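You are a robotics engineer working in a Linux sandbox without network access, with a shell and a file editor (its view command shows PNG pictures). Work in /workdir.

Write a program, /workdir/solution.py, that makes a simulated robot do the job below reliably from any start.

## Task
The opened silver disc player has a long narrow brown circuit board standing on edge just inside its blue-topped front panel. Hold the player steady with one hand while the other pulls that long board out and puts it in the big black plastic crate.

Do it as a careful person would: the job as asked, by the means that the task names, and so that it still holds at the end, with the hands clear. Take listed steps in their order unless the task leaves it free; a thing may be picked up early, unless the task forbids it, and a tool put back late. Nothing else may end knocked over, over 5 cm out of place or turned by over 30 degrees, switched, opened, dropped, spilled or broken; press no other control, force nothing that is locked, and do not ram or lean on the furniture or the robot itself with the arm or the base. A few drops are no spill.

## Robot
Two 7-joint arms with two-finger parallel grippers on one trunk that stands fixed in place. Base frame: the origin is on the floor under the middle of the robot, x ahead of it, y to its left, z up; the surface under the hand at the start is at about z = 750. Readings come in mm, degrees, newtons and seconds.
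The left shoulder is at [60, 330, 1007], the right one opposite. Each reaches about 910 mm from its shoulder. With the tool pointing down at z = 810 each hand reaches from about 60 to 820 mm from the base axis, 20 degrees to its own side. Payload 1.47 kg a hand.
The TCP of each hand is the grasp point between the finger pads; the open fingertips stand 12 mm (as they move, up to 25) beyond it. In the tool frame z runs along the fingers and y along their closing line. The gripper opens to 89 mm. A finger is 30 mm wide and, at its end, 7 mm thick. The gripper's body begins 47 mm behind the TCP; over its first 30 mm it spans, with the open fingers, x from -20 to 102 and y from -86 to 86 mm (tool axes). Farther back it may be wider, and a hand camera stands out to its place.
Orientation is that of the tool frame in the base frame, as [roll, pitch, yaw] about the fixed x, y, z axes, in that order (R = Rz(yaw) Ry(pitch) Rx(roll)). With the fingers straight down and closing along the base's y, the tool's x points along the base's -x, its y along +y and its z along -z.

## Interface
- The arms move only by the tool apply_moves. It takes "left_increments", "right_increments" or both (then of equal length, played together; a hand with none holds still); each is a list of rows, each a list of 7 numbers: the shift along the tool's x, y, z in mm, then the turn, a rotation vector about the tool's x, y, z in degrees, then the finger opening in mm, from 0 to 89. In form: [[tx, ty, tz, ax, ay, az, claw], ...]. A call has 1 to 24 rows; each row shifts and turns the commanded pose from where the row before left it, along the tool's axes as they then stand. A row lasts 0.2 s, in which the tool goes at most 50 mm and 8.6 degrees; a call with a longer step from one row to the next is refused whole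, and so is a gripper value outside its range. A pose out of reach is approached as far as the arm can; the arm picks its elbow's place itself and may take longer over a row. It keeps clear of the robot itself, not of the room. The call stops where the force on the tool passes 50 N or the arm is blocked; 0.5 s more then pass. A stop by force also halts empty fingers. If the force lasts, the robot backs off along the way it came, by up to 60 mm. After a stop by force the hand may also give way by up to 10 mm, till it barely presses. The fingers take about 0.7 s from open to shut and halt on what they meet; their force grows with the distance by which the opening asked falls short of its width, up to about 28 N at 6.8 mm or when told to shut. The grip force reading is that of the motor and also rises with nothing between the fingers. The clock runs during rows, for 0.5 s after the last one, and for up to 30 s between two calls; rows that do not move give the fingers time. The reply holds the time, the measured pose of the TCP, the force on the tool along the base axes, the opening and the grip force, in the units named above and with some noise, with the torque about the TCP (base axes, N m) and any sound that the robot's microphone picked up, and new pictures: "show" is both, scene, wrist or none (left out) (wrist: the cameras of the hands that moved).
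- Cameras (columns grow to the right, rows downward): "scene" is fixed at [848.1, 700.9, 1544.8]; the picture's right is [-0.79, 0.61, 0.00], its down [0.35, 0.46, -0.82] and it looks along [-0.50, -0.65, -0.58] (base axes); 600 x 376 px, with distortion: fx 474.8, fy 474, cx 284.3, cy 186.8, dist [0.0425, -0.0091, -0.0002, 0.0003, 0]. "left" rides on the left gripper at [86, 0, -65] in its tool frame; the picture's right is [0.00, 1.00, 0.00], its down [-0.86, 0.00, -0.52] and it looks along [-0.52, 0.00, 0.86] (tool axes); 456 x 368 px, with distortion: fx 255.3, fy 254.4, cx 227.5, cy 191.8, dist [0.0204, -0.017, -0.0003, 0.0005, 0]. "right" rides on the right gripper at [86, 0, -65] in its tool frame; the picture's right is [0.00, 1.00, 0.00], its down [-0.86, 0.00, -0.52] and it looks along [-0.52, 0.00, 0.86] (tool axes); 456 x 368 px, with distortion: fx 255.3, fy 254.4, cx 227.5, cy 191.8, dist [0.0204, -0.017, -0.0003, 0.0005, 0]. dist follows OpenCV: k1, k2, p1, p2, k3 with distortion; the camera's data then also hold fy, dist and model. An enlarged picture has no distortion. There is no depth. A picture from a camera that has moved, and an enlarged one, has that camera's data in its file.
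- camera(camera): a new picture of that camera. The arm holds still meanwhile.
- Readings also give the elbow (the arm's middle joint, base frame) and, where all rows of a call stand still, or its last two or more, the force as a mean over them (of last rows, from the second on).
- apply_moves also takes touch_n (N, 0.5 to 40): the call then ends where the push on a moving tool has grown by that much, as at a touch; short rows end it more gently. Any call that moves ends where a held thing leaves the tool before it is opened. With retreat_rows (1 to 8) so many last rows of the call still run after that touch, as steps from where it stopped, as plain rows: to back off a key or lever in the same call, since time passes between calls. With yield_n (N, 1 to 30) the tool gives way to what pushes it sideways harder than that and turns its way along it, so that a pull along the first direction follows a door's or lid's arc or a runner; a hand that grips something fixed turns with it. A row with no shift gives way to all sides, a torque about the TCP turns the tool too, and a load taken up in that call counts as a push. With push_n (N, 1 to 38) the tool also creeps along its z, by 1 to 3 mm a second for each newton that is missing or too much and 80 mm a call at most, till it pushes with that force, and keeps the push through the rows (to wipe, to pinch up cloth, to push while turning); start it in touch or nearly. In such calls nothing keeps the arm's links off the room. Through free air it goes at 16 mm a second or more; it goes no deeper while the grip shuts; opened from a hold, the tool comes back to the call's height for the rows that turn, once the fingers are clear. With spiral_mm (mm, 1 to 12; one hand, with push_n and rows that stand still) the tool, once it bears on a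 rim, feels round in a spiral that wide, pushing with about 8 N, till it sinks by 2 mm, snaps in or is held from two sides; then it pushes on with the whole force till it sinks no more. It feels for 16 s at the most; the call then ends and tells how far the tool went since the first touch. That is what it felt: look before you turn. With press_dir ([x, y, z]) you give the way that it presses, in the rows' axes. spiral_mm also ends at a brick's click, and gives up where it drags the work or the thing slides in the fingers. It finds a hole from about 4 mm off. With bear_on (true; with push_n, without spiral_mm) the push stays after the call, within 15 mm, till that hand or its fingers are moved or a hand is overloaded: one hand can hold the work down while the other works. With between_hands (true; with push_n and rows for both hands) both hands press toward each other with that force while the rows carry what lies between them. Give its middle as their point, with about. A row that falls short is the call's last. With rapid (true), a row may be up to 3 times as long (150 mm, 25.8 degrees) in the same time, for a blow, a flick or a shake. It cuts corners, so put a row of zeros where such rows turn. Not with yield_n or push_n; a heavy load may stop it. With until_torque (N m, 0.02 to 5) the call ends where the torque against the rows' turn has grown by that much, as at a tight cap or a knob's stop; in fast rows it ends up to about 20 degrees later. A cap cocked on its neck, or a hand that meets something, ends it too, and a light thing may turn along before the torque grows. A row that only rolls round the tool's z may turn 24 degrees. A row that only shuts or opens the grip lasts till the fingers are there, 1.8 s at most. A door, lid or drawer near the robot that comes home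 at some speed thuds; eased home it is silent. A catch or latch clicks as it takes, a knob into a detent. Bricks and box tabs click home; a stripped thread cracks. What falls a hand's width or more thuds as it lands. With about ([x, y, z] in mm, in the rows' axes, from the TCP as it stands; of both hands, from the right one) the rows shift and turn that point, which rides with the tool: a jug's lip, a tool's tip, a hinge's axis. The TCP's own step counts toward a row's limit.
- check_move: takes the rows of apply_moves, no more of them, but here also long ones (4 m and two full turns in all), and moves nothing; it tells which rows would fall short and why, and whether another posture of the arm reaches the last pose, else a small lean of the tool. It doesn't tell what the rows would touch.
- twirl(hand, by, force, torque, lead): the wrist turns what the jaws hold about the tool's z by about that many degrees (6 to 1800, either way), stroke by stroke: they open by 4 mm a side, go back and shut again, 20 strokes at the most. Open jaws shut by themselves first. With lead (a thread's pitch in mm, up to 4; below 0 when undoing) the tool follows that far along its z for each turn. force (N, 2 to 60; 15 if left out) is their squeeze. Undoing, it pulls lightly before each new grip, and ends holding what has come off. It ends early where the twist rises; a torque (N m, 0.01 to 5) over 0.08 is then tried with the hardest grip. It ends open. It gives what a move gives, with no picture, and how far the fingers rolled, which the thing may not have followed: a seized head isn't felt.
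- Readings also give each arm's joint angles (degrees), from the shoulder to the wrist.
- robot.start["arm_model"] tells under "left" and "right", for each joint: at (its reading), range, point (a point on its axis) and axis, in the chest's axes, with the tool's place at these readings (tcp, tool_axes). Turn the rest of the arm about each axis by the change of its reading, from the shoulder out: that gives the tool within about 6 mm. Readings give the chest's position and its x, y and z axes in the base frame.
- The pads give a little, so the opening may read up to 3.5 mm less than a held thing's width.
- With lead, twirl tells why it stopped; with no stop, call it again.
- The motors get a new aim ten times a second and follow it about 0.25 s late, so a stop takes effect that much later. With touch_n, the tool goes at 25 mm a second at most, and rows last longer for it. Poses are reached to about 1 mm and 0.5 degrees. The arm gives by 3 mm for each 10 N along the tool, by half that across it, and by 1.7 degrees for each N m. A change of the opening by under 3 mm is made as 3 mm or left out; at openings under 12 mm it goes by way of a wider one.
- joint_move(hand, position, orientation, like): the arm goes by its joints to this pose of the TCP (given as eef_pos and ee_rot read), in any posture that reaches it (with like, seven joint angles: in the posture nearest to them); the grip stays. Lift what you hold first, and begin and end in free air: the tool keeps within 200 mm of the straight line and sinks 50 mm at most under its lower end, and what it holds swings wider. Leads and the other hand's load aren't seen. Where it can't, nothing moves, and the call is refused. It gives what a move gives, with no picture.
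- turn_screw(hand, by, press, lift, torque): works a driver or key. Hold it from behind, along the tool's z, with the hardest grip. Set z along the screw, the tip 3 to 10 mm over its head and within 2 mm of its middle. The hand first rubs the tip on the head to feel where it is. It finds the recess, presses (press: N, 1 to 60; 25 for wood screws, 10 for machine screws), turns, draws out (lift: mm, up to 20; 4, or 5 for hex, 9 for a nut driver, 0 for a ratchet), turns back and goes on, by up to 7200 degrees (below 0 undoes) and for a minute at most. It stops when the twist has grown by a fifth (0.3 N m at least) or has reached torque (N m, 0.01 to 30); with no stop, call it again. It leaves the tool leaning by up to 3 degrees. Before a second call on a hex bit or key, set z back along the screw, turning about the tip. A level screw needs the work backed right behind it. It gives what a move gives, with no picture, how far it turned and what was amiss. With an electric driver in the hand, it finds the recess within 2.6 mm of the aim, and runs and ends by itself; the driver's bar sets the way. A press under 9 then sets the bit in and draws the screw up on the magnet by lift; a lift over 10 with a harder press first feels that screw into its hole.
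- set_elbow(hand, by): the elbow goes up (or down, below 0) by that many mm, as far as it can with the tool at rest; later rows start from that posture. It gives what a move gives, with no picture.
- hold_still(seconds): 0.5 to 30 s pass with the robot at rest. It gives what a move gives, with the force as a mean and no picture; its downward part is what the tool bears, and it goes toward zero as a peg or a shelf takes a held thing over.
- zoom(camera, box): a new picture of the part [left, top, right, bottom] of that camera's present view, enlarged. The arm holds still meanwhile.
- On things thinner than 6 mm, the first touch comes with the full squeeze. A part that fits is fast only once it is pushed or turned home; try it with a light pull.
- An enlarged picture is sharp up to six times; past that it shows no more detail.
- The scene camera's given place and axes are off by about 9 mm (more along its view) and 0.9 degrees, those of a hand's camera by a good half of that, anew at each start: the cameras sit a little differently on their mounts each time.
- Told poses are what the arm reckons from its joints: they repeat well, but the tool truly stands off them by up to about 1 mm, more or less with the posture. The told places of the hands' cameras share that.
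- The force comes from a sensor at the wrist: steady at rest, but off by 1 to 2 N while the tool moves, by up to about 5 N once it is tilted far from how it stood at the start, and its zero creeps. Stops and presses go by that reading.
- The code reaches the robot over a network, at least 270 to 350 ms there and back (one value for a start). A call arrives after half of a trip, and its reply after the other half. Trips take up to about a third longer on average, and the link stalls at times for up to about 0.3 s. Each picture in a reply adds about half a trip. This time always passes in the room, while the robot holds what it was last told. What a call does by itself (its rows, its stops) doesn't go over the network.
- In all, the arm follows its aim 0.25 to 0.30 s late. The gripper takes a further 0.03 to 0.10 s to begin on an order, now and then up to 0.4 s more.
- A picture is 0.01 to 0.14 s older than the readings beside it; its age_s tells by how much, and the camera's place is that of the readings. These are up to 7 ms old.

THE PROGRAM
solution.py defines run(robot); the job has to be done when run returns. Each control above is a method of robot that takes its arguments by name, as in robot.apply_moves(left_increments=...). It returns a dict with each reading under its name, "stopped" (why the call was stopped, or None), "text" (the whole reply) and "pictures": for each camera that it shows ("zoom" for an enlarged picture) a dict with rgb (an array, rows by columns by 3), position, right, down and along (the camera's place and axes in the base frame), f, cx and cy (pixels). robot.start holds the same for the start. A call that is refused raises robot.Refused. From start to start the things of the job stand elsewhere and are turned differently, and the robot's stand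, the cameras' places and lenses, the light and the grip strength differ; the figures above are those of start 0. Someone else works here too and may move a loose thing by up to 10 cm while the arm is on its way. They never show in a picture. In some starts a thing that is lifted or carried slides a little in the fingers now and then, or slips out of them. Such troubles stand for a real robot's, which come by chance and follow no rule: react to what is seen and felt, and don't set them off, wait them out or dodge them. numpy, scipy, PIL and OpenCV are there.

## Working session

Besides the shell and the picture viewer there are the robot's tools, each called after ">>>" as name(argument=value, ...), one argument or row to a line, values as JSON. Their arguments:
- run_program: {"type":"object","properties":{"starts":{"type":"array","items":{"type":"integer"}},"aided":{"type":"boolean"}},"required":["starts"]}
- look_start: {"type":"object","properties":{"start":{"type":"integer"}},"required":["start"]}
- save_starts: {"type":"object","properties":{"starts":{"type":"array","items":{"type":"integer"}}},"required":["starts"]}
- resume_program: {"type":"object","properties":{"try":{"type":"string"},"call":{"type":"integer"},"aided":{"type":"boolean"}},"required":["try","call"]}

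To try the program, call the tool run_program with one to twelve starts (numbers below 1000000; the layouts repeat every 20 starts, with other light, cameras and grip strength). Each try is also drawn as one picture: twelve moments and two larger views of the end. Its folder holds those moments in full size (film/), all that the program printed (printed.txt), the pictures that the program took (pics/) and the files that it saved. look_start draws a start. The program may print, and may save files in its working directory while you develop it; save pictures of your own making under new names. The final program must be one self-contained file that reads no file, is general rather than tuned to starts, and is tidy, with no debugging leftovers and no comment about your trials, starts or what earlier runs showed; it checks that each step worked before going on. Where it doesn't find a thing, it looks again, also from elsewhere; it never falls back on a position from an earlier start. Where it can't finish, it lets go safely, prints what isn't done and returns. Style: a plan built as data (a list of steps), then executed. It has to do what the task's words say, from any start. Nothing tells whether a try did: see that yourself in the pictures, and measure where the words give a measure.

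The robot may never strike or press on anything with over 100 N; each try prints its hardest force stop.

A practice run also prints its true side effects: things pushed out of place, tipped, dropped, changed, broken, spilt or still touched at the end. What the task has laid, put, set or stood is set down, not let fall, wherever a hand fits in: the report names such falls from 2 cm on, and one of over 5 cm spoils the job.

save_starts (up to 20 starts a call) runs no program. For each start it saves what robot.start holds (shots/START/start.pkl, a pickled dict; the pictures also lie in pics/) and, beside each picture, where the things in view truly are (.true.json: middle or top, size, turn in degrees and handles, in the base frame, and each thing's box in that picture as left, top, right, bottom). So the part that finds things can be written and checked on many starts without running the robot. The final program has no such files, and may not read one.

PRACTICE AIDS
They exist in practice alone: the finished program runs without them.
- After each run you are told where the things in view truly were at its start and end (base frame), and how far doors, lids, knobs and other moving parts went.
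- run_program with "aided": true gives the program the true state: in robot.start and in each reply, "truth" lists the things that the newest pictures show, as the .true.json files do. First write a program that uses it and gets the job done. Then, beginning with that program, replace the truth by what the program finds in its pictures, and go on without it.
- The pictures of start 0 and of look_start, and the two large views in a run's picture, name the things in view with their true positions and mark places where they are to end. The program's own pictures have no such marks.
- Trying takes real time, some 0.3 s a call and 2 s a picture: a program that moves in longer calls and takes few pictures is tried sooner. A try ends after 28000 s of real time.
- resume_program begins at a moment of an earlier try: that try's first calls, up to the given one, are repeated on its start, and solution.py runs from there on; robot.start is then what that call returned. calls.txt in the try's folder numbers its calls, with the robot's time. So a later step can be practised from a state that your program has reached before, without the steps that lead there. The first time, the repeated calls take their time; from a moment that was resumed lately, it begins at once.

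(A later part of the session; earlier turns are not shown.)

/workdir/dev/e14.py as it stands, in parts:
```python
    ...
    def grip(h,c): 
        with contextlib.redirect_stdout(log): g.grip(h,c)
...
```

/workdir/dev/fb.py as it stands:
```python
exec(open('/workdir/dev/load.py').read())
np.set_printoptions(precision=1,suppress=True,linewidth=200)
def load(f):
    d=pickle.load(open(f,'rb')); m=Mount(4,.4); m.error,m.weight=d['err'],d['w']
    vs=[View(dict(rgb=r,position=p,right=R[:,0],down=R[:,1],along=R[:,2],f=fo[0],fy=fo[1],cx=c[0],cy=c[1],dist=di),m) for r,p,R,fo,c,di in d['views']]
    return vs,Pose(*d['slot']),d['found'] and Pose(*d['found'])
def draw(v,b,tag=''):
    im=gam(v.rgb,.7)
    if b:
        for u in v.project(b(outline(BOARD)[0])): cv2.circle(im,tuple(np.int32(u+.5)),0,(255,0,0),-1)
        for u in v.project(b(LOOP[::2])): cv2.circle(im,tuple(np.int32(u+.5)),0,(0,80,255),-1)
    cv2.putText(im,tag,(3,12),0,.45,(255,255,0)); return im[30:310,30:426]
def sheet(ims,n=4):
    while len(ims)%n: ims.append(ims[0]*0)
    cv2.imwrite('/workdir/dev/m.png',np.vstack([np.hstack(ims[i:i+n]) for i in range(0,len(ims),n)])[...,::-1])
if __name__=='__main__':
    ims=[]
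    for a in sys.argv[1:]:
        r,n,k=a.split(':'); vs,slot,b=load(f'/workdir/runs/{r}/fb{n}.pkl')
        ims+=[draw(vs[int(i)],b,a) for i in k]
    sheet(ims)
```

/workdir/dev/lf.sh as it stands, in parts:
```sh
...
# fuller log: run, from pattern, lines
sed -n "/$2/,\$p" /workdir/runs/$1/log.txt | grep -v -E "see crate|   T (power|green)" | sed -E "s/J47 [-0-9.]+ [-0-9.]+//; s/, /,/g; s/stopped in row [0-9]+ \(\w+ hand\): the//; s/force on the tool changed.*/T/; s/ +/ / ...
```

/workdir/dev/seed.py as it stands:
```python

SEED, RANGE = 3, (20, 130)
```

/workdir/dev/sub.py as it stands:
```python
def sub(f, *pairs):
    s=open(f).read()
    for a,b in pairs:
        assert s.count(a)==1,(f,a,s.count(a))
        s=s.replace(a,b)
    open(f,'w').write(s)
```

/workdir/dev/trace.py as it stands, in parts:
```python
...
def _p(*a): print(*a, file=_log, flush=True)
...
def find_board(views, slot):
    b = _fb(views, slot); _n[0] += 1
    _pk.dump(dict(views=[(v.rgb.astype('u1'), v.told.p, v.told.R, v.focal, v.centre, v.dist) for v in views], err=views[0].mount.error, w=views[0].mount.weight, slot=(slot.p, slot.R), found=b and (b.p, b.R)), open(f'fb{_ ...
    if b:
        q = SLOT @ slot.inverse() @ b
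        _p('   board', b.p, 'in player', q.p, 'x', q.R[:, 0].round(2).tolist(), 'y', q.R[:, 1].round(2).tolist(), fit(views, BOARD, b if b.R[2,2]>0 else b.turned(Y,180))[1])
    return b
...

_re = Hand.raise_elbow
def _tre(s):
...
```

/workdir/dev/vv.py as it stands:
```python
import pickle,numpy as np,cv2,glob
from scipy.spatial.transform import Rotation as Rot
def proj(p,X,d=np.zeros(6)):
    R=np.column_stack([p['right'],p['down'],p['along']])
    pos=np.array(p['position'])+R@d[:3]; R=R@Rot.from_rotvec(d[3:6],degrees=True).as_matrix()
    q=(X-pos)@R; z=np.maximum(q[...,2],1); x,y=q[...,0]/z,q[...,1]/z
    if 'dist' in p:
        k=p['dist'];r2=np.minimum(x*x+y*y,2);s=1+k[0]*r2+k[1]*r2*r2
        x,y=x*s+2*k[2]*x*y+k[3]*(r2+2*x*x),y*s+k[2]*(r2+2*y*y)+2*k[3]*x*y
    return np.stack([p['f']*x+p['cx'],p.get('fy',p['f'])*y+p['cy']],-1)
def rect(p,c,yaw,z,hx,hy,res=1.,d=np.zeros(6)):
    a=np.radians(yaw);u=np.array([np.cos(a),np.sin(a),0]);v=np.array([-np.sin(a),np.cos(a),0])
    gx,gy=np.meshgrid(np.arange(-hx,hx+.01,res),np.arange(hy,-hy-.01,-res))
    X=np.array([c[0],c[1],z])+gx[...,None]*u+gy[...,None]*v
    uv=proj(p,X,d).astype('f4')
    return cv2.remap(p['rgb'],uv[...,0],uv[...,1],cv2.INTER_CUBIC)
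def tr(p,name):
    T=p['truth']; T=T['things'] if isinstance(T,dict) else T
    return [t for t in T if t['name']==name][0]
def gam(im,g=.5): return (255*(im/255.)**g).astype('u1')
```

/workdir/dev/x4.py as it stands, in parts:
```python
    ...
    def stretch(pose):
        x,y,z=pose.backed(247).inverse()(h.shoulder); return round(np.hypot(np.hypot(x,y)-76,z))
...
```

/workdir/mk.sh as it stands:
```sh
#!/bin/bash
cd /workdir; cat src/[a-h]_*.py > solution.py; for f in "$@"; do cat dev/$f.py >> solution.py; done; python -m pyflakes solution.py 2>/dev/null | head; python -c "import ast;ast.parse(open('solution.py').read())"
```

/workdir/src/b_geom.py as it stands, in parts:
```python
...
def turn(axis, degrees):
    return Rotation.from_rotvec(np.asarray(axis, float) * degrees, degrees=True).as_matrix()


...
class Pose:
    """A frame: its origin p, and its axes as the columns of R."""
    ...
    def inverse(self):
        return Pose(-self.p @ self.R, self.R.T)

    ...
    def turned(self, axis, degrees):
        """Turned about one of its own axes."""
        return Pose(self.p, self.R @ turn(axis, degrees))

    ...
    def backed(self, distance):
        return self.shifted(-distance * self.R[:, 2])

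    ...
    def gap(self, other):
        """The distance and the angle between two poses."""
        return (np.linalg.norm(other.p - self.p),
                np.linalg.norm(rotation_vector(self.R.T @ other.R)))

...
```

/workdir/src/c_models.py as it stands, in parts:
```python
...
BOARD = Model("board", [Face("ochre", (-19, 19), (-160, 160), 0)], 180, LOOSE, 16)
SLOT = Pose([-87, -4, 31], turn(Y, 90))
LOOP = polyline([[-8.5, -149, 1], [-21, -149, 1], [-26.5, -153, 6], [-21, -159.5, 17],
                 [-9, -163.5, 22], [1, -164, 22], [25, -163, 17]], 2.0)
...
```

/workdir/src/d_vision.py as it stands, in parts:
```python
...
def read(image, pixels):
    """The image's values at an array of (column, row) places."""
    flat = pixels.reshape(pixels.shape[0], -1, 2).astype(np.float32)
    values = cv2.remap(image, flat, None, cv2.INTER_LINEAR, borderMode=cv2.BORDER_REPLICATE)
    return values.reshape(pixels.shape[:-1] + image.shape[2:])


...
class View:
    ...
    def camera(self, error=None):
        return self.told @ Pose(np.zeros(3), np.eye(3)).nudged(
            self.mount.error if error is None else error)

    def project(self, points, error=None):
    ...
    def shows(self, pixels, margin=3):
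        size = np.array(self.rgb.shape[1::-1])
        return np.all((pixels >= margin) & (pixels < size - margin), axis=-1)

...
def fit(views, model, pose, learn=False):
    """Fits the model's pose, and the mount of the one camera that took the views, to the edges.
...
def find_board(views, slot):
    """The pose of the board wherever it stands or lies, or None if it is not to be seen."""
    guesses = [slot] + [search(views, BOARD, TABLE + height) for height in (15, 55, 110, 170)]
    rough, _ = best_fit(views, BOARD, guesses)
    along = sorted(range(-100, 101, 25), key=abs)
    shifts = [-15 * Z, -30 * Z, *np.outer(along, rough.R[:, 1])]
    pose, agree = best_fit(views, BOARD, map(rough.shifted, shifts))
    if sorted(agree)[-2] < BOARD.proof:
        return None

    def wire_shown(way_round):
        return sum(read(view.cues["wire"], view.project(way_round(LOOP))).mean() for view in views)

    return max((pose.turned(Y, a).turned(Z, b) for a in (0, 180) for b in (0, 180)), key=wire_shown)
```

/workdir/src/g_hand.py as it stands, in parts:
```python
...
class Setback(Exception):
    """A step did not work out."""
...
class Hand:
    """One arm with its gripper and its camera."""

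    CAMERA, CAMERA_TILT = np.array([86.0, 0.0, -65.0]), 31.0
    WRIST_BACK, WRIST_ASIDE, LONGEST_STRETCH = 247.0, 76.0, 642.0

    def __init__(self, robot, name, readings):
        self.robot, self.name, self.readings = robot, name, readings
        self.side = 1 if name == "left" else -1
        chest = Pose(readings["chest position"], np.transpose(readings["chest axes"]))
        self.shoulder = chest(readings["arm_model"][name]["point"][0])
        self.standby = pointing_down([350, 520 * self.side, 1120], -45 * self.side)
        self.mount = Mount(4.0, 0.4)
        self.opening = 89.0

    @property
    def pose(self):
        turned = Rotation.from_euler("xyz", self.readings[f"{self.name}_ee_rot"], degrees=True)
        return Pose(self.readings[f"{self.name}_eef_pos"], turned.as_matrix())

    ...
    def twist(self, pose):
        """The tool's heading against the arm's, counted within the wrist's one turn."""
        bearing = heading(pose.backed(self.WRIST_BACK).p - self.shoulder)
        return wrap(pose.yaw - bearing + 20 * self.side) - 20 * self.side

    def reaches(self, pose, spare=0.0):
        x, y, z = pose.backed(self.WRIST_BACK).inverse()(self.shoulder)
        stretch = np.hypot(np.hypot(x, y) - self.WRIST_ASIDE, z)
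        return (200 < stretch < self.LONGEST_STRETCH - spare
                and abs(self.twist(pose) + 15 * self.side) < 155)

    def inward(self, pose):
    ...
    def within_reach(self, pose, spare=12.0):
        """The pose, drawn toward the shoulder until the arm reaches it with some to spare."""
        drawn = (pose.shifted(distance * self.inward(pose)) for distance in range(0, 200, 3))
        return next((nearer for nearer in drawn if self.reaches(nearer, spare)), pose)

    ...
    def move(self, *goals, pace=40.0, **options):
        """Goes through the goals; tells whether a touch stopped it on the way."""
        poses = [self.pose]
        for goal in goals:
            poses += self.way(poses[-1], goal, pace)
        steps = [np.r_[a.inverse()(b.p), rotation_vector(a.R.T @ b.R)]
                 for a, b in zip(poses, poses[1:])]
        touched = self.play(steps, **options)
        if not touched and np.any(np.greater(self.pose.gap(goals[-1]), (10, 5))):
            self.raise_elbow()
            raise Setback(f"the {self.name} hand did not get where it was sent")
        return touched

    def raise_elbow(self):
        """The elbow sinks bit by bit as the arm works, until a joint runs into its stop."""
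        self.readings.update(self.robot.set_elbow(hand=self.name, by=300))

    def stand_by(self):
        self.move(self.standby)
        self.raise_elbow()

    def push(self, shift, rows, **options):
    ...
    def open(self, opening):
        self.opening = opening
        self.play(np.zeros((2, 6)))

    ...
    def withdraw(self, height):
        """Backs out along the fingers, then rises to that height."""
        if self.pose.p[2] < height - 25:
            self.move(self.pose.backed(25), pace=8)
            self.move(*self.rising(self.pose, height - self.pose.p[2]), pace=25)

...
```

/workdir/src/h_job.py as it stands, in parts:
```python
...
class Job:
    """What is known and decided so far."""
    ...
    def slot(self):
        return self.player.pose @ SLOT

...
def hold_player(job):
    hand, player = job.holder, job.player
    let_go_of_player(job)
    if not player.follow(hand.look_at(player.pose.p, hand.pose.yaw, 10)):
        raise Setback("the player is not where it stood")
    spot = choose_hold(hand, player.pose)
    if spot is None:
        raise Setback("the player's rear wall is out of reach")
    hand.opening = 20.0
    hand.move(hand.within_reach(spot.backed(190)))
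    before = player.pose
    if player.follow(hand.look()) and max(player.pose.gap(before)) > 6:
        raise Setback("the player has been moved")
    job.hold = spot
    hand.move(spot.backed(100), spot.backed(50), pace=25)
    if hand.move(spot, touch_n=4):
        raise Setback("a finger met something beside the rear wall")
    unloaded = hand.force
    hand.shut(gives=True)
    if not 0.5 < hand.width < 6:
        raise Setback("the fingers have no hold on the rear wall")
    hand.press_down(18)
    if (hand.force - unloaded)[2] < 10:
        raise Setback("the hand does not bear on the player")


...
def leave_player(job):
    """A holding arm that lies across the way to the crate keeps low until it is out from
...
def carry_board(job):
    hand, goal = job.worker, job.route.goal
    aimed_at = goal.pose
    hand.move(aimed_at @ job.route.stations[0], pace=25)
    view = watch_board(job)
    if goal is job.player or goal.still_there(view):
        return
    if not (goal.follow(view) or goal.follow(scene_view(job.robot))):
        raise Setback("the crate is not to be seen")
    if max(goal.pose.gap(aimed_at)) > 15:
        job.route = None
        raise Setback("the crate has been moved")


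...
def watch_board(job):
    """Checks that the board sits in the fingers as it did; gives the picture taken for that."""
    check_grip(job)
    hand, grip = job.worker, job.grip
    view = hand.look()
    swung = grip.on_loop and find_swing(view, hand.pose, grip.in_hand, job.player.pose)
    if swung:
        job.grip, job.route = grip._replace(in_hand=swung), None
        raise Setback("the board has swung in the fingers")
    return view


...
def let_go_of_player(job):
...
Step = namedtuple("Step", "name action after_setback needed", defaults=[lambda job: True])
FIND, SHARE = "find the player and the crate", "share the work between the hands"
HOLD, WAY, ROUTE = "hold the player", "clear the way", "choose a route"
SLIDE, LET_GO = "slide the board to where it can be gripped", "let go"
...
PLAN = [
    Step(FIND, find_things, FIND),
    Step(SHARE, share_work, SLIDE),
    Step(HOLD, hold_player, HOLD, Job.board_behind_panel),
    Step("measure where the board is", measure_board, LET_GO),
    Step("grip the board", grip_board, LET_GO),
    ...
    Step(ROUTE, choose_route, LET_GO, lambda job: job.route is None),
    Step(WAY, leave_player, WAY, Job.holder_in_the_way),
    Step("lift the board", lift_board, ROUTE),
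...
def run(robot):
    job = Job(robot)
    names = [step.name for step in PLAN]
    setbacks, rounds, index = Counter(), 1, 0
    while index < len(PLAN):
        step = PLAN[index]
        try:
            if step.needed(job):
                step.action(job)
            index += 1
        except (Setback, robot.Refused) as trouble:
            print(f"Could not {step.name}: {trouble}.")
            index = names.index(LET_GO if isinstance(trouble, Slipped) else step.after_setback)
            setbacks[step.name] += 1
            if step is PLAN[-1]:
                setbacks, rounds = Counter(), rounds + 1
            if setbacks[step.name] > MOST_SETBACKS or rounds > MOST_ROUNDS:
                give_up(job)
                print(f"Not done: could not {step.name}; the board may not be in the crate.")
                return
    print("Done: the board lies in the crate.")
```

>>> resume_program(
  try="047_start100",
  call=56,
)

```text
start 100: the program ran to its end; ended at 375 s after 108 calls; force stops 0; side effects: none; picture: runs/050_start100/film.png
truly, at the start (base frame, mm): opened disc player middle [434.0, 288.0, 778.0], turned 124.0 degrees; long front panel board middle [483.0, 230.0, 781.0], turned 124.0 degrees; plastic crate middle [450.0, -132.0, 835.0], turned -180.0 degrees
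truly, at the end (base frame, mm): opened disc player middle [434.0, 289.0, 778.0], turned 124.0 degrees; long front panel board middle [454.0, -121.0, 763.0], turned -27.0 degrees; plastic crate middle [450.0, -132.0, 835.0], turned -180.0 degrees; tied cable bundle middle [440.0, 580.0, 756.0], turned 115.0 degrees; dusty circuit board middle [440.0, -590.0, 757.0], turned 87.0 degrees; red wiring loom middle [385.0, 349.0, 772.0]; adapter cover middle [580.0, -410.0, 787.0], turned 102.0 degrees; white loom plug middle [328.0, 278.0, 770.0], turned 124.0 degrees; power supply board middle [524.0, 361.0, 772.0], turned 124.0 degrees; fan rotor middle [600.0, -550.0, 763.0], turned to 0.0 degrees (shut 0.0, open 360.0); cooling fan middle [600.0, -550.0, 762.0], turned 90.0 degrees; wall adapter middle [575.0, -419.0, 761.0], turned 102.0 degrees
truly, parts that move: fan rotor turns from 0 (shut) to 360 (open) degrees: 0 at the start, 0 to 0 on the way, 0 at the end
Could not grip the board: the fingers did not get the board.
Could not see the board in the crate: it lies elsewhere.
Could not share the work between the hands: there is no way to take the board from where it is.
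Could not see the board in the crate: it lies elsewhere.
Done: the board lies in the crate.
```

```bash
cd /workdir && grep -v "see " runs/050_start100/log.txt | sed -E "s/stopped in row [0-9]+ \(\w+ hand\): the//; s/force on the tool changed.*/T/; s/ +/ /g; s/\[ /[/g; s/, /,/g; s/\{'(\w)\w+': ([0-9.]+)\}/\1\2/" | grep -v -E "^ [0-9.]+ r |elbow r" | cut -c1-150 | sed -n 5,110p
```

```text
 elbow l [-19,-25,-11,116,-5,89,-73] [-17.0,315.0,1294.0]
 162.0 l 24 [500.5 187.9 1017.4] [180. -28.1 104.9] F [-0.1 -0.1 -0.8] w 88.8 J [-91,-34,101,95,8,90,113] 
 164.1 l 4 [472.9 290.4 1004.6] [180. -2.9 104.4] F [-0.1 -0.5 -0.3] w 88.8 J [-58,-22,57,122,16,72,96] 
 167.2 l 9 [535.5 253.6 1011.5] [-179.8 -8.9 44.5] F [-0.2 0.3 -0.7] w 88.8 J [-51,-6,61,114,-2,64,55] 
 board [490.9 252.1 773.3] in player [-67.7 -26.4 23.4] x [1.0,0.0,0.05] y [-0.0,1.0,-0.03] [49,44,51]
 175.5 l 14 [350.1 519.8 1119.4] [179.9 0. -44.9] F [-0.1 0.1 -0.1] w 88.8 J [-40,-24,5,116,2,89,-80] 
 elbow l [-40,-24,5,116,2,89,-80] [5.9,279.0,1295.1]
share the work between the hands
measure where the board is
 189.6 l 25 [499.5 227.1 1026.3] [179.8 -27.9 110. ] F [-0.1 0. -0.8] w 88.8 J [-92,-56,81,95,27,97,96] 
 191.7 l 4 [463.9 327.9 1013. ] [179.9 -2.6 109.4] F [-0.3 -0.3 0. ] w 88.8 J [-82,-44,64,121,36,84,78] 
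 195.0 l 10 [532.3 292.4 1019.2] [-179.5 -9.1 44.1] F [-0.7 0.8 -0.3] w 88.8 J [-79,-29,74,114,24,68,31] 
grip the board
 205.4 l 20 [646.8 401. 909.7] [-145.2 9.4 133.1] F [0. -0.1 0.4] w 88.8 J [-31,62,41,42,-7,107,127] 
 208.0 l 3 [650.4 365.5 848.4] [-146.1 7.7 132.8] F [0.3 0.7 0.5] w 13.5 J [-32,62,42,54,-10,95,130] 
 210.6 l 2 t3 [634.2 344. 812.7] [-145.5 7.9 132.8] F [0. 0.3 0. ] w 13.5 J [-35,60,42,66,-9,86,130] 
 214.0 l 12 y1 [634.3 344. 812.9] [-145.5 7.9 132.8] F [0. 0.4 0.1] w 0.0 J [-35,60,42,66,-9,86,130] 
 !! Setback('the fingers did not get the board')
 grip left 105 [635.4 345.9 811. ] 14 disc player
let go
 215.4 l 2 [634.3 344. 812.9] [-145.5 7.9 132.8] F [0.1 0.4 0. ] w 14.0 J [-35,60,42,66,-9,86,130] 
 217.0 l 4 [643.1 354.6 833.1] [-145.6 7.9 132.8] F [0.1 0.2 -0.1] w 14.0 J [-34,61,42,60,-9,91,130] 
 219.6 l 9 [622.6 353.8 989.5] [-145.6 7.6 132.8] F [0.2 0.2 -0.2] w 14.0 J [-33,51,45,51,-4,108,135] 
find the board again
 224.6 l 10 [500.4 227. 1016.6] [179.7 -27.9 109.7] F [-0.2 0.5 -0.9] w 88.3 J [-21,15,51,97,-29,97,144] 
 226.7 l 4 [463.1 326.3 1005.3] [180. -3. 109.7] F [-0.5 0. -0.2] w 88.3 J [-36,-16,34,124,6,70,105] 
 230.0 l 10 [532.2 289.6 1011.9] [-179.8 -8.7 43.7] F [-0.5 0.4 -0.2] w 88.3 J [-28,-6,34,116,-4,63,52] 
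 board [491.3 251.3 773.2] in player [-62. -25.9 23.8] x [-1.0,-0.01,-0.07] y [-0.01,1.0,-0.04] [51,44,50]
move the hands clear
 237.8 l 13 [347.8 519.1 1119.3] [-179.9 0. -44.5] F [-0.1 0.2 0.1] w 88.3 J [-26,-25,-6,116,-2,89,-75] 
 elbow l [-26,-25,-6,116,-2,89,-75] [-12.0,302.0,1294.1]
 !! Setback('it lies elsewhere')
share the work between the hands
 !! Setback('there is no way to take the board from where it is')
slide the board to where it can be gripped
 248.0 l 18 [490.1 253.6 843.2] [180. 0.1 -145.6] F [-0.2 0. -0.3] w 4.9 J [3,5,7,134,-1,41,-135] 
 250.9 l 2 t2 [488.8 254. 801.6] [180. 0.1 -145.5] F [-0.1 0. -0.2] w 4.9 J [3,10,7,136,-2,34,-134] T
 254.7 l 12 p4 [476.6 273.6 798.9] [-179.8 0.1 -145.7] F [-0.3 -0.6 4. ] w 4.1 J [2,8,6,139,-1,33,-137] 
let go
 256.3 l 4 [476.4 273.8 822.7] [-179.9 -0.1 -145.7] F [-0.2 0.1 -0.3] w 4.1 J [1,4,6,138,-1,37,-138] 
 258.9 l 9 [475.6 273.8 989.8] [-179.9 -0.1 -145.7] F [-0.1 0.1 -0.4] w 4.1 J [2,-10,6,124,1,66,-139] 
find the board again
 270.3 l 38 [500.8 224.8 1017. ] [179.7 -28.1 109.8] F [0. -0.3 -1. ] w 88.8 J [-27,19,61,96,-32,99,147] 
 273.2 l 4 [464.1 328.6 1003.4] [-180. -3.1 109.7] F [-0.2 0.1 -0.3] w 88.8 J [-47,-18,43,124,10,70,101] 
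 276.5 l 10 [531.4 289.9 1012.9] [-179.8 -9. 44.1] F [-0.3 -0.2 -0.3] w 88.8 J [-38,-7,43,117,-2,63,51] 
 board [486.6 261.1 772.8] in player [-51.3 -27.6 23.2] x [-0.99,0.1,0.03] y [0.1,0.99,-0.02] [48,45,50]
move the hands clear
 284.0 l 14 [349.3 520.9 1117.8] [179.6 -0.4 -44.8] F [-0.2 -0.4 -0.2] w 88.8 J [-32,-24,-1,116,0,89,-78] 
 elbow l [-32,-24,-1,116,0,89,-78] [-2.1,293.1,1296.0]
 !! Setback('it lies elsewhere')
share the work between the hands
measure where the board is
grip the board
 grip right 358 [460.2 248.9 790.8] 45 crate
pull the board out
lift the board
carry the board
 still True [452.1 -129.1 748.2] [451.8 -128.7 748.1] [172]
set the board down
let go
 349.3 l 1 [350.3 519.7 1119.9] [-179.9 -0.1 -45.1] F [0. 0.3 -0.3] w 88.8 J [-32,-24,-1,116,0,89,-78] 
 elbow l [-32,-24,-1,116,0,89,-78] [-2.9,292.0,1294.9]
find the board again
 board [450.4 -119.5 774. ] in player [-346.3 216.8 24.4] x [-0.49,0.87,0.02] y [0.87,0.49,-0.07] [50,50,51]
move the hands clear
 368.4 l 1 [349.5 520.4 1120. ] [-179.9 -0.1 -45.1] F [0. 0.1 -0.4] w 88.8 J [-32,-25,-1,116,0,89,-78] 
 elbow l [-32,-25,-1,116,0,89,-78] [-4.0,292.0,1295.2]
```

```bash
cd /workdir && ./mk.sh && cat dev/load.py; ls runs/*/fb*.pkl | wc -l; cat > dev/t28.py <<'EOF'
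exec(open('/workdir/dev/fb.py').read().split("if __name__")[0])
import glob
def hidden(view, pose):
    eye = pose.inverse()(view.camera().p)
    through = LOOP + (eye - LOOP) * (LOOP[:, 2] / (LOOP[:, 2] - eye[2]))[:, None]
    return (eye[2] < 0) & np.all(np.abs(through[:, :2]) < (20, 161), axis=1)
out=[]
for f in sorted(glob.glob('/workdir/runs/*/fb*.pkl')):
    try: vs,slot,b=load(f)
    except Exception as e: continue
    if not b: continue
    H=[b.turned(Y,a).turned(Z,c) for a in (0,180) for c in (0,180)]
    vals=np.array([[read(v.cues['wire'],v.project(h(LOOP))[None])[0] for v in vs] for h in H])
    hid=np.array([[hidden(v,h)|~v.shows(v.project(h(LOOP))) for v in vs] for h in H])
    out.append((f.split('/')[-2]+':'+f.split('fb')[-1][:-4],vals,hid,[h.R[2,2] for h in H],b.p,(SLOT@slot.inverse()@b).p))
pickle.dump(out,open('/tmp/wr.pkl','wb'))
EOF
python dev/t28.py; python - <<'EOF'
import pickle,numpy as np
np.set_printoptions(precision=2,suppress=True,linewidth=200)
o=pickle.load(open('/tmp/wr.pkl','rb')); print(len(o))
up=[np.percentile(v[0][~h[0]],[10,25,50,75]) for n,v,h,z,p,q in o if z[0]>0]
print('chosen',np.percentile(up,[5,25,50,75],axis=0))
oth=[np.percentile(v[i][~h[i]],[25,50,75,90]) for n,v,h,z,p,q in o for i in (1,2,3) if (~h[i]).any()]
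print('other',np.percentile(oth,[25,50,75,95],axis=0))
for n,v,h,z,p,q in o:
    old=v.mean(axis=(1,2)); s=np.sort(old)
    if z[0]<0 or s[-1]<1.6*s[-2]: print(n,'z%.1f'%z[0],q.round(),old,(~h).mean(axis=(1,2)))
EOF
```

```text
import sys,time; sys.path.insert(0,'/workdir/dev')
for f in 'a_head b_geom c_models d_vision e_room f_plan g_hand'.split(): exec(open(f'/workdir/src/{f}.py').read())
from vv import *
168
160
chosen [[0.03 0.09 0.29 0.54]
 [0.14 0.42 0.64 0.84]
 [0.35 0.65 0.84 1.  ]
 [0.66 0.78 0.94 1.  ]]
other [[0.02 0.03 0.07 0.13]
 [0.03 0.06 0.12 0.25]
 [0.05 0.1  0.25 0.54]
 [0.14 0.31 0.68 0.97]]
025_start5:1 z-1.0 [-42. -27.  30.] [0.43 0.13 0.2  0.16] [0.4  0.32 1.   1.  ]
025_start5:2 z-1.0 [-38. -24.  30.] [0.45 0.16 0.29 0.15] [0.51 0.32 1.   1.  ]
025_start5:3 z-1.0 [-332.  231.   24.] [0.48 0.28 0.18 0.17] [0.35 0.32 1.   1.  ]
031_start6:1 z1.0 [-52.  23.  38.] [0.36 0.07 0.27 0.11] [1.   1.   0.48 0.33]
031_start6:2 z1.0 [-52.  24.  38.] [0.34 0.07 0.27 0.12] [1.   1.   0.48 0.33]
033_start7:1 z-1.0 [-31. -13.  35.] [0.38 0.12 0.27 0.11] [0.47 0.32 1.   1.  ]
033_start7:2 z-1.0 [-346.  221.   24.] [0.45 0.25 0.18 0.15] [0.35 0.42 1.   1.  ]
036_start9:1 z-0.2 [-61.  -2.  39.] [0.32 0.13 0.14 0.07] [0.93 0.76 0.89 0.97]
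036_start9:11 z-0.0 [-57.  -5.  60.] [0.19 0.06 0.13 0.14] [0.82 0.9  1.   1.  ]
036_start9:12 z-0.2 [-60.  -4.  40.] [0.24 0.13 0.14 0.08] [0.94 0.79 0.87 0.96]
036_start9:13 z-0.2 [-60.  -4.  41.] [0.24 0.12 0.13 0.08] [0.94 0.79 0.87 0.96]
036_start9:14 z-0.3 [-61.  -3.  36.] [0.39 0.12 0.19 0.09] [0.94 0.79 0.88 0.96]
036_start9:19 z-0.2 [-60.  -3.  41.] [0.25 0.12 0.11 0.08] [0.94 0.79 0.87 0.96]
036_start9:20 z-0.3 [-60.  -4.  37.] [0.34 0.12 0.16 0.08] [0.94 0.79 0.88 0.96]
036_start9:4 z-0.0 [-58.  -1.  58.] [0.17 0.07 0.04 0.14] [0.83 0.9  1.   0.97]
036_start9:5 z0.2 [-60.  -3.  44.] [0.16 0.08 0.14 0.12] [0.87 0.96 0.94 0.79]
036_start9:6 z-0.3 [-61.  -3.  36.] [0.37 0.12 0.2  0.08] [0.94 0.79 0.88 0.96]
036_start9:7 z-0.2 [-61.  -3.  36.] [0.39 0.12 0.2  0.09] [0.94 0.79 0.88 0.96]
036_start9:8 z-0.2 [-61.  -3.  37.] [0.35 0.11 0.18 0.07] [0.94 0.79 0.88 0.96]
043_start9:2 z-0.6 [-76. -25.  39.] [0.15 0.12 0.05 0.07] [0.33 0.44 1.   1.  ]
044_start11:2 z-1.0 [-15. -25.  56.] [0.53 0.04 0.31 0.03] [0.49 0.33 1.   1.  ]
044_start11:3 z-1.0 [-362.  222.   24.] [0.35 0.05 0.22 0.07] [0.46 0.35 1.   1.  ]
044_start5:2 z-1.0 [-17. -26.  56.] [0.55 0.07 0.34 0.07] [0.49 0.33 1.   1.  ]
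044_start5:3 z-1.0 [-362.  226.   25.] [0.41 0.12 0.27 0.11] [0.47 0.35 1.   1.  ]
044_start7:3 z-0.8 [-105.  112.   93.] [0.65 0.05 0.25 0.02] [0.67 0.21 1.   0.6 ]
044_start7:4 z-1.0 [-332.  209.   25.] [0.41 0.07 0.31 0.09] [0.32 0.35 1.   1.  ]
044_start9:2 z-1.0 [-2. 19. 55.] [0.57 0.05 0.31 0.04] [0.48 0.35 1.   1.  ]
044_start9:3 z-1.0 [-356.  228.   24.] [0.49 0.11 0.26 0.24] [0.52 0.31 1.   1.  ]
047_start100:1 z-1.0 [-62. -26.  24.] [0.36 0.05 0.15 0.09] [0.37 0.32 1.   1.  ]
047_start100:10 z-1.0 [-62. -26.  24.] [0.41 0.05 0.18 0.09] [0.52 0.31 1.   1.  ]
047_start100:11 z-1.0 [-62. -26.  24.] [0.4  0.05 0.19 0.09] [0.52 0.31 1.   1.  ]
047_start100:12 z-1.0 [-62. -26.  24.] [0.4  0.06 0.19 0.1 ] [0.52 0.31 1.   1.  ]
047_start100:2 z-1.0 [-62. -26.  24.] [0.41 0.05 0.19 0.09] [0.52 0.31 1.   1.  ]
047_start100:3 z-1.0 [-62. -26.  25.] [0.41 0.05 0.19 0.09] [0.52 0.31 1.   1.  ]
047_start100:4 z-1.0 [-62. -26.  24.] [0.41 0.05 0.19 0.09] [0.52 0.31 1.   1.  ]
047_start100:5 z-1.0 [-62. -26.  24.] [0.41 0.05 0.18 0.08] [0.52 0.31 1.   1.  ]
047_start100:6 z-1.0 [-62. -26.  24.] [0.39 0.06 0.19 0.09] [0.52 0.31 1.   1.  ]
047_start100:7 z-1.0 [-62. -26.  24.] [0.38 0.05 0.19 0.09] [0.52 0.31 1.   1.  ]
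047_start100:8 z-1.0 [-62. -26.  24.] [0.4  0.04 0.2  0.09] [0.52 0.31 1.   1.  ]
047_start100:9 z-1.0 [-62. -26.  25.] [0.41 0.05 0.18 0.09] [0.51 0.31 1.   1.  ]
047_start2:2 z-1.0 [-12. -30.  55.] [0.55 0.06 0.32 0.06] [0.48 0.32 1.   1.  ]
048_start100:1 z1.0 [-68. -26.  23.] [0.16 0.04 0.13 0.04] [1.   1.   0.47 0.32]
050_start100:1 z1.0 [-68. -26.  23.] [0.16 0.04 0.13 0.04] [1.   1.   0.45 0.33]
050_start100:2 z-1.0 [-62. -26.  24.] [0.39 0.05 0.17 0.09] [0.52 0.31 1.   1.  ]
050_start100:3 z-1.0 [-51. -28.  23.] [0.36 0.04 0.14 0.11] [0.48 0.31 1.   1.  ]
050_start100:4 z-1.0 [-346.  217.   24.] [0.46 0.18 0.17 0.17] [0.35 0.33 1.   1.  ]
```

```bash
cd /workdir && grep -E "TRUE|board \[|!!|grip (l|r)" runs/031_start6/log.txt | cut -c1-170; python - <<'EOF'
exec(open('/workdir/dev/fb.py').read().split("if __name__")[0])
ims=[]
for r,n in (('031_start6',1),('043_start9',2)):
    vs,slot,b=load(f'/workdir/runs/{r}/fb{n}.pkl')
    for v in vs:
        c=np.int32(v.project(b([0,-155,0]))); im=cv2.copyMakeBorder(gam(v.rgb,.7),50,50,50,50,0)[c[1]+10:c[1]+90,c[0]+10:c[0]+90]
        im=cv2.resize(im,None,fx=3,fy=3,interpolation=cv2.INTER_CUBIC)
        for u in v.project(b(LOOP[::3])): cv2.circle(im,tuple(np.int32((u-c+40.5)*3)),1,(0,80,255),-1)
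        ims.append(im)
sheet(ims,6)
EOF
```

```text
   board [393.  182.2 787.9] in player [-51.8  22.9  38.5] x [1.0, 0.02, -0.04] y [-0.02, 1.0, 0.02] [44, 48, 50]
   TRUE  [398.0, 184.0, 800.0] 34.0 90 est [395.2 185.5 798.3] 88
  !! Setback('it lies elsewhere')
  !! Setback('there is no way to take the board from where it is')
   grip right 329 [415.3 202.9 799.6] 45 crate
   board [392.8 182.6 787.2] in player [-52.2  23.9  37.8] x [1.0, 0.03, -0.05] y [-0.03, 1.0, 0.02] [51, 48, 50]
   TRUE  [398.0, 184.0, 800.0] 34.0 90 est [394.9 185.9 797.6] 87
  !! Setback('it lies elsewhere')
   grip right 319 [439.9 220.6 790.5] 45 crate
  !! Setback('the crate has been moved')
   board [ 378.2 -181.9  762.8] in player [-345.1  241.3   13.3] x [0.42, -0.91, -0.02] y [0.91, 0.42, 0.0] [52, 51, 51]
   TRUE  [382.0, -185.0, 775.0] 85.0 90 est [ 381.8 -182.7  773.2] 89
```

View /workdir/dev/m.png

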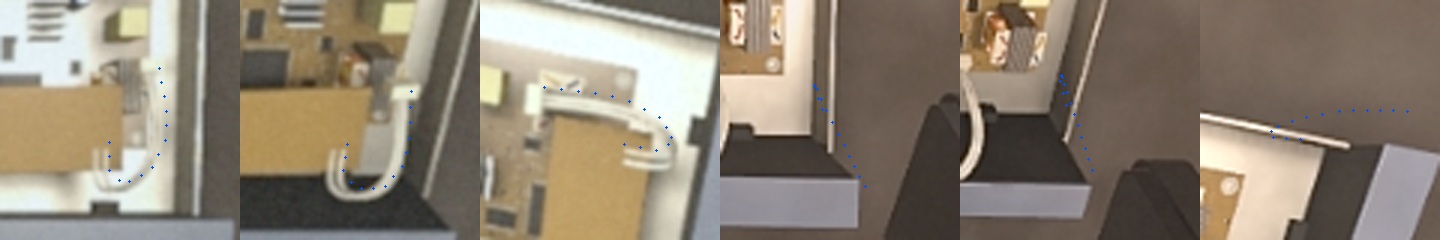

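```bash
cd /workdir && cat > /tmp/e.py <<'EOF'
exec(open('/workdir/dev/sub.py').read())
sub('src/d_vision.py',
('''    if sorted(agree)[-2] < BOARD.proof:
        return None

''','''    if sorted(agree)[-2] < BOARD.proof:
        return None
    pose, _ = fit(views, BOARD, pose, learn=True)

'''))
sub('src/g_hand.py',
('''    WRIST_BACK, WRIST_ASIDE, LONGEST_STRETCH = 247.0, 76.0, 642.0
''','''    WRIST_BACK, WRIST_ASIDE, LONGEST_STRETCH = 247.0, 76.0, 642.0
    EASY_POSTURE = [0, -27, -25, 115, -10, 90, -69]
'''),
('''        self.opening = 89.0

    @property
    def pose''','''        self.opening = 89.0
        self.longest = self.LONGEST_STRETCH

    @property
    def pose'''),
('''        return (200 < stretch < self.LONGEST_STRETCH - spare
                and abs(self.twist(pose) + 15 * self.side) < 155)
''','''        return 200 < stretch < self.longest - spare and abs(self.twist(pose) + 15 * self.side) < 155
'''),
('''            self.raise_elbow()
            raise Setback(f"the {self.name} hand did not get where it was sent")
        return touched

    def raise_elbow(self):
        """The elbow sinks bit by bit as the arm works, until a joint runs into its stop."""
        self.readings.update(self.robot.set_elbow(hand=self.name, by=300))

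    def stand_by(self):
        self.move(self.standby)
        self.raise_elbow()
''','''            self.unbind()
            raise Setback(f"the {self.name} hand did not get where it was sent")
        return touched

    def unbind(self):
        """The posture wanders as the arm works, until a joint runs into its stop. It gets free
        with a higher elbow and less stretch."""
        self.readings.update(self.robot.set_elbow(hand=self.name, by=300))
        self.longest -= 15

    def stand_by(self):
        """Goes aside and takes an easy posture."""
        self.move(self.standby)
        angles = Rotation.from_matrix(self.standby.R).as_euler("xyz", degrees=True)
        self.readings.update(self.robot.joint_move(
            hand=self.name, position=self.standby.p.tolist(), orientation=angles.tolist(),
            like=self.EASY_POSTURE))
        self.longest = self.LONGEST_STRETCH
'''),
('''            self.move(self.pose.backed(25), pace=8)
''','''            self.move(self.within_reach(self.pose.backed(25), spare=0), pace=8)
'''))
sub('src/h_job.py',
('''        job.route = None
        raise Setback("the crate has been moved")''','''        raise Setback("the crate has been moved")'''),
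('''        job.grip, job.route = grip._replace(in_hand=swung), None
''','''        job.grip = grip._replace(in_hand=swung)
'''),
('''    Step(WAY, leave_player, WAY, Job.holder_in_the_way),''','''    Step("clear the way", leave_player, ROUTE, Job.holder_in_the_way),'''),
('''HOLD, WAY, ROUTE = "hold the player", "clear the way", "choose a route"''','''HOLD, ROUTE = "hold the player", "choose a route"'''),
('''            print(f"Could not {step.name}: {trouble}.")
''','''            print(f"Could not {step.name}: {trouble}.")
            job.route = None
'''))
s=open('dev/trace.py').read()
s=s[:s.index('_re = Hand.raise_elbow')]+'''_re = Hand.stand_by
def _tre(s):
    _re(s); _p('      standby %.1f' % s.readings['time'], s.name[0], [round(a) for a in s.readings[s.name+'_joint angles']], s.readings[s.name+'_elbow'], s.readings['stopped'] or '')
Hand.stand_by = _tre
'''
open('dev/trace.py','w').write(s)
EOF
python /tmp/e.py && ./mk.sh trace && python - <<'EOF'
exec(open('/workdir/dev/fb.py').read().split("if __name__")[0])
for r,n in (('048_start100',1),('050_start100',1),('050_start100',2),('031_start6',1),('043_start9',2)):
    vs,slot,b=load(f'/workdir/runs/{r}/fb{n}.pkl')
    c=find_board(vs,slot); print(r,n,b.p,c.p,'%.2f %.2f'%(b.R[2,2],c.R[2,2]),vs[0].mount.error)
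EOF
```

```text
048_start100 1 [490.5 251.9 773. ] [490.5 251.9 773.1] 1.00 -1.00 [ 1.5  5.6  0.6 -0.3  0.2  0. ]
050_start100 1 [490.9 252.1 773.3] [490.9 252.  773.4] 1.00 -1.00 [ 2.3  5.7 -0.2 -0.4  0.1  0. ]
050_start100 2 [491.3 251.3 773.2] [491.3 251.3 773.2] -1.00 -1.00 [ 2.7  8.1  0.7 -0.1  0.1 -0.1]
031_start6 1 [393.  182.2 787.9] [392.9 182.5 787.8] 1.00 1.00 [ 0.5 -1.8 -7.9  0.1 -0.  -0. ]
043_start9 2 [447.8 139.7 788.8] [389.5 101.4 794.7] -0.59 0.58 [-3.5 -0.8  5.5 -0.5 -0.1 -0.1]
```

```bash
cd /workdir && cat > /tmp/e.py <<'EOF'
exec(open('/workdir/dev/sub.py').read())
sub('src/g_hand.py',
('''        self.move(self.standby)
        angles = Rotation.from_matrix(self.standby.R).as_euler("xyz", degrees=True)
        self.readings.update(self.robot.joint_move(
            hand=self.name, position=self.standby.p.tolist(), orientation=angles.tolist(),
            like=self.EASY_POSTURE))
        self.longest = self.LONGEST_STRETCH
''','''        self.longest = self.LONGEST_STRETCH
        if max(self.pose.gap(self.standby)) > 5:
            self.move(self.standby)
            angles = Rotation.from_matrix(self.standby.R).as_euler("xyz", degrees=True)
            self.readings.update(self.robot.joint_move(
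                hand=self.name, position=self.standby.p.tolist(), orientation=angles.tolist(),
                like=self.EASY_POSTURE))
'''))
sub('src/h_job.py',
('''    hand, player = job.holder, job.player
    let_go_of_player(job)
''','''    hand, player = job.holder, job.player
    leave_player(job)
'''))
EOF
python /tmp/e.py && cat > dev/x5.py <<'EOF'

# ---- development: begin stalled
def _first(job):
    job.worker = job.hands[0]; job.worker.opening = 14.0
    job.player.pose = Pose([434.9, 288, 750], turn(Z, 124)); job.crate.pose = Pose([451, -130, 750], np.eye(3))
    raise Setback('test')
PLAN[0] = PLAN[0]._replace(action=_first, after_setback=LET_GO)
MOST_ROUNDS = 5
EOF
./mk.sh trace x5
```

```text
(no output)
```

>>> resume_program(
  try="048_start100",
  call=90,
)

```text
start 100: the program ran to its end; ended at 407 s after 85 calls; force stops 0; side effects: none; picture: runs/051_start100/film.png
truly, at the start (base frame, mm): opened disc player middle [434.0, 288.0, 778.0], turned 124.0 degrees; long front panel board middle [483.0, 230.0, 781.0], turned 124.0 degrees; plastic crate middle [450.0, -132.0, 835.0], turned -180.0 degrees
truly, at the end (base frame, mm): opened disc player middle [434.0, 289.0, 778.0], turned 124.0 degrees; long front panel board middle [463.0, -106.0, 763.0], turned -25.0 degrees; plastic crate middle [450.0, -132.0, 835.0], turned -180.0 degrees; tied cable bundle middle [440.0, 580.0, 756.0], turned 115.0 degrees; dusty circuit board middle [440.0, -590.0, 757.0], turned 87.0 degrees; red wiring loom middle [385.0, 349.0, 772.0]; adapter cover middle [580.0, -410.0, 787.0], turned 102.0 degrees; white loom plug middle [328.0, 278.0, 770.0], turned 124.0 degrees; power supply board middle [524.0,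 361.0, 772.0], turned 124.0 degrees; fan rotor middle [600.0, -550.0, 763.0], turned to 0.0 degrees (shut 0.0, open 360.0); cooling fan middle [600.0, -550.0, 762.0], turned 90.0 degrees; wall adapter middle [575.0, -419.0, 761.0], turned 102.0 degrees
truly, parts that move: fan rotor turns from 0 (shut) to 360 (open) degrees: 0 at the start, 0 to 0 on the way, 0 at the end
Could not find the player and the crate: test.
Could not let go: the left hand did not get where it was sent.
Could not see the board in the crate: it lies elsewhere.
Could not share the work between the hands: there is no way to take the board from where it is.
Could not let go: the board has slipped out of the fingers.
Could not see the board in the crate: it lies elsewhere.
Could not pull the board out: the board has slipped out of the fingers.
Could not see the board in the crate: it lies elsewhere.
Could not set the board down: the board has slipped out of the fingers.
Done: the board lies in the crate.
```

```bash
cd /workdir && grep -v "  see " runs/051_start100/log.txt | sed -E "s/stopped in row [0-9]+ \(\w+ hand\): the//; s/force on the tool changed.*/T/; s/ +/ /g; s/\[ /[/g; s/, /,/g; s/\{'(\w)\w+': ([0-9.]+)\}/\1\2/" | cut -c1-170 | awk '/^find the board/{f=1;print;next} /^ board/{f=0} !f' | head -90
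```

```text
let go
 204.8 l 3 [644.6 399.3 909.3] [-145.6 9.1 133.2] F [0.1 0.2 0.2] w 13.5 J [-175,-77,88,40,100,134,102] 
 !! Setback('the left hand did not get where it was sent')
let go
 207.7 l 4 [626.4 407.4 930.4] [-145.7 9.2 133.2] F [0.4 0.2 0. ] w 13.5 J [-171,-74,90,48,91,135,97] 
 209.3 l 4 [593.8 403.2 989.5] [-145.7 9.1 133.3] F [-0.2 0.1 -0.4] w 13.5 J [-166,-68,86,55,85,140,93] 
 standby 209.3 r [-4,-27,-21,115,-9,90,-69] [-31.0,-342.0,1290.0] 
find the board again
 board [490.8 251.8 773.8] in player [-68.7 -26.1 23.9] x [-1.0,-0.0,-0.04] y [-0.0,1.0,-0.03] [50,45,50]
move the hands clear
 227.0 l 14 [352.5 520.4 1120.6] [-179.9 0. -45. ] F [-0.1 0.2 -0.1] w 88.3 J [-109,-45,46,113,31,100,-111] 
 standby 230.9 l [-1,-28,-24,115,-10,90,-67] [-32.9,349.9,1289.0] 
 standby 230.9 r [-4,-27,-21,115,-9,90,-69] [-30.0,-342.0,1290.0] 
see the board in the crate
 !! Setback('it lies elsewhere')
share the work between the hands
 !! Setback('there is no way to take the board from where it is')
slide the board to where it can be gripped
 235.9 l 13 [489.2 255. 842.9] [179.7 0.2 -55.6] F [0. 0.2 -0.1] w 4.1 J [13,5,-3,134,0,42,-46] 
 238.7 l 2 t2 [488.8 254.4 802.2] [-179.7 0.1 -55.6] F [-0.1 0.1 -0.1] w 4.1 J [13,10,-3,136,0,34,-46] T
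 242.5 l 12 p4 [477.1 273.5 799.7] [-179.3 -0.4 -55.8] F [1.5 -0.5 2.9] w 0.0 J [12,8,-4,140,1,32,-48] 
let go
 243.6 l 4 [475.7 273.9 810. ] [-179.7 0. -55.8] F [0. 0. 0.] w 4.1 J [12,6,-4,139,0,35,-48] held thing left the tool; the commanded p 
 !! Slipped('the board has slipped out of the fingers')
let go
 245.2 l 4 [475.6 274. 834.9] [-179.7 0. -55.8] F [-0.3 0.2 -0.5] w 4.1 J [12,3,-4,138,0,39,-48] 
 247.8 l 9 [475.7 273.7 990. ] [-179.7 0. -55.8] F [-0.1 0.1 -0.5] w 4.1 J [11,-11,-3,124,-1,66,-47] 
 standby 247.8 r [-4,-27,-21,116,-9,90,-69] [-31.0,-341.9,1289.9] 
find the board again
 board [484.3 264.1 773.3] in player [-47.8 -27.3 23.4] x [-0.99,0.13,0.02] y [0.13,0.99,-0.02] [44,46,49]
move the hands clear
 267.7 l 14 [349.3 520.2 1119.2] [179.8 -0.4 -45.3] F [-0.1 0. -0.3] w 88.8 J [-3,-27,-22,115,-10,90,-68] 
 standby 268.8 l [-1,-28,-24,115,-11,90,-67] [-34.0,349.9,1288.9] 
 standby 268.8 r [-4,-27,-21,116,-9,90,-69] [-31.1,-342.0,1290.0] 
see the board in the crate
 !! Setback('it lies elsewhere')
share the work between the hands
measure where the board is
 276.4 r 19 [478.3 216.1 1022.8] [-179.8 -28. 124.1] F [-0.2 -0.5 -1. ] w 88.8 J [36,44,14,52,18,80,-80] 
 278.7 r 4 [387.5 240.5 1015.3] [179.6 -2.9 124. ] F [0.1 -0.1 0. ] w 88.8 J [56,40,7,52,-2,86,-63] 
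 282.4 r 12 [470.1 227.7 1019.4] [-179.6 -8.7 44.2] F [0. -0.2 0.2] w 88.8 J [57,42,-6,51,3,79,8] 
grip the board
 288.9 r 7 [453.5 250.4 909.9] [178.8 -1.4 26.9] F [0.1 -0.6 1.2] w 88.8 J [59,56,-7,42,4,82,28] 
 291.6 r 3 [457.1 251.8 830.8] [179.1 -0.9 26.4] F [-0.3 -0.4 0. ] w 48.9 J [61,59,-10,50,8,71,27] 
 294.1 r 2 t3 [457.5 251.4 789. ] [179.4 -1.2 26.9] F [0.2 -0.3 0.2] w 48.9 J [61,61,-10,54,8,65,26] 
 296.0 r 4 [458. 251.3 789.2] [179. -1.5 27. ] F [0.2 -0.1 0.5] w 38.1 J [61,61,-10,54,8,65,26] 
 grip right 363 [458. 251.9 787.8] 49 crate
pull the board out
 297.6 r 4 [458.1 251.6 794.8] [179. -1.5 27. ] F [0.4 -0.3 -0.6] w 38.1 J [61,60,-10,54,8,66,26] 
 299.2 r 4 [457.9 251.2 800.3] [179. -1.5 27. ] F [0.1 -0.3 -0.4] w 38.1 J [61,60,-10,54,7,66,26] 
 301.7 r 9 [456.5 248.4 860.8] [179. -1.6 27. ] F [0.3 -0.5 -0.2] w 0.0 J [61,56,-10,51,7,73,26] held thing left the tool; the commanded 
 !! Slipped('the board has slipped out of the fingers')
let go
 303.3 r 2 [456.5 248.4 860.6] [179. -1.5 27. ] F [0.3 -0.3 -0.4] w 48.9 J [61,56,-10,51,7,73,26] 
 304.9 r 4 [456.2 248.5 885.2] [179. -1.5 27. ] F [0.3 -0.3 -0.3] w 49.1 J [60,55,-10,48,6,76,26] 
 307.0 r 6 [435.4 218.4 990.1] [179. -1.5 27. ] F [0.1 -0.4 -0.4] w 49.1 J [61,43,-10,52,5,84,27] 
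 standby 307.0 l [-1,-28,-24,115,-11,90,-67] [-34.0,349.9,1288.9] 
find the board again
 board [486.3 263.9 774. ] in player [-49.1 -28. 24.3] x [-0.99,0.13,0.05] y [0.13,0.99,-0.03] [51,50,42]
move the hands clear
 standby 317.2 l [-1,-28,-24,115,-11,90,-67] [-34.0,349.9,1288.9] 
 325.9 r 20 [349.4 -519.9 1120.1] [-179.7 0.1 45. ] F [0.4 0. 0.1] w 88.8 J [36,-41,-44,113,-27,98,-49] 
 standby 327.6 r [-1,-27,-24,115,-11,90,-67] [-32.1,-348.9,1289.1] 
see the board in the crate
 !! Setback('it lies elsewhere')
share the work between the hands
measure where the board is
 334.8 r 19 [479.2 216.6 1027.2] [-179.9 -28.1 124. ] F [-0.1 -0.1 0.1] w 88.8 J [38,43,12,51,20,81,-80] 
 337.0 r 4 [388.4 240.3 1014.7] [179.7 -3.3 124. ] F [0.1 -0.1 0. ] w 88.8 J [56,40,5,52,0,86,-64] 
 340.7 r 12 [470.5 225.1 1019.9] [-180. -8.6 43.9] F [-0.1 -0.4 0.4] w 88.8 J [60,42,-12,51,7,79,7] 
grip the board
 348.2 r 7 [450.9 250.3 909.6] [177.1 -1.5 26.3] F [0.3 -0.4 0.3] w 88.8 J [62,58,-13,39,8,84,28] 
 351.6 r 3 [457.4 252.5 832.4] [177.2 -1.5 26.7] F [-0.1 0.1 0.2] w 48.9 J [62,60,-12,48,8,73,27] 
 354.2 r 2 t3 [458.7 251.7 788.1] [177.4 -1.2 26.5] F [0. -0.1 0. ] w 48.9 J [62,63,-12,50,8,68,27] 
 356.2 r 4 [458.7 251.5 788.6] [177.3 -1.3 26.5] F [-0.2 -0.4 1.1] w 38.1 J [62,63,-12,50,8,68,27] 
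 grip right 363 [458.9 251.2 788.4] 49 crate
pull the board out
 357.8 r 4 [458.5 251.3 794.5] [177.4 -1.2 26.5] F [0.1 -0.1 -0.2] w 38.1 J [62,62,-12,50,8,68,27] 
 359.4 r 4 [458.2 250.9 801. ] [177.3 -1.2 26.5] F [0. -0.2 -0.5] w 38.1 J [62,62,-12,50,8,69,27] 
 362.0 r 9 [453.5 244.4 859.6] [177.3 -1.2 26.5] F [0. 0. -0.1] w 38.1 J [62,56,-12,51,7,74,27] 
lift the board
 364.6 r 9 [426.3 203.9 1017.8] [177.3 -1.2 26.5] F [-0.1 -0.6 -0.6] w 38.1 J [63,40,-12,52,5,88,27] 
carry the board
 368.7 r 13 [419.7 -116.5 1028.4] [-158.7 0. -30.3] F [0.5 -1. -0.5] w 38.1 J [53,-28,-24,137,0,50,60] 
 still True [451.5 -129. 747.6] [451.5 -129. 747.6] [174]
set the board down
 370.8 r 1 [422.1 -114.8 1012.9] [-158.7 0. -30.3] F [0.3 -0.7 -0.2] w 38.1 J [53,-26,-24,139,0,47,59] 
 376.2 r 4 t4 [421.3 -115. 898.5] [-158.8 0. -30.3] F [0.3 -1. -0.3] w 38.1 J [58,-16,-31,150,7,26,51] 
 377.6 r 4 t2.5 [421.2 -114.5 880.5] [-158.8 -0.1 -30.3] F [0.3 -0.4 0.3] w 0.0 J [60,-13,-33,152,11,22,48] held thing left the tool; the commanded 
 !! Slipped('the board has slipped out of the fingers')
```

```bash
cd /workdir && printf '\nSEED, RANGE = 11, (70, 300)\n' > dev/seed.py && ./mk.sh trace drop seed
```

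```text
(no output)
```

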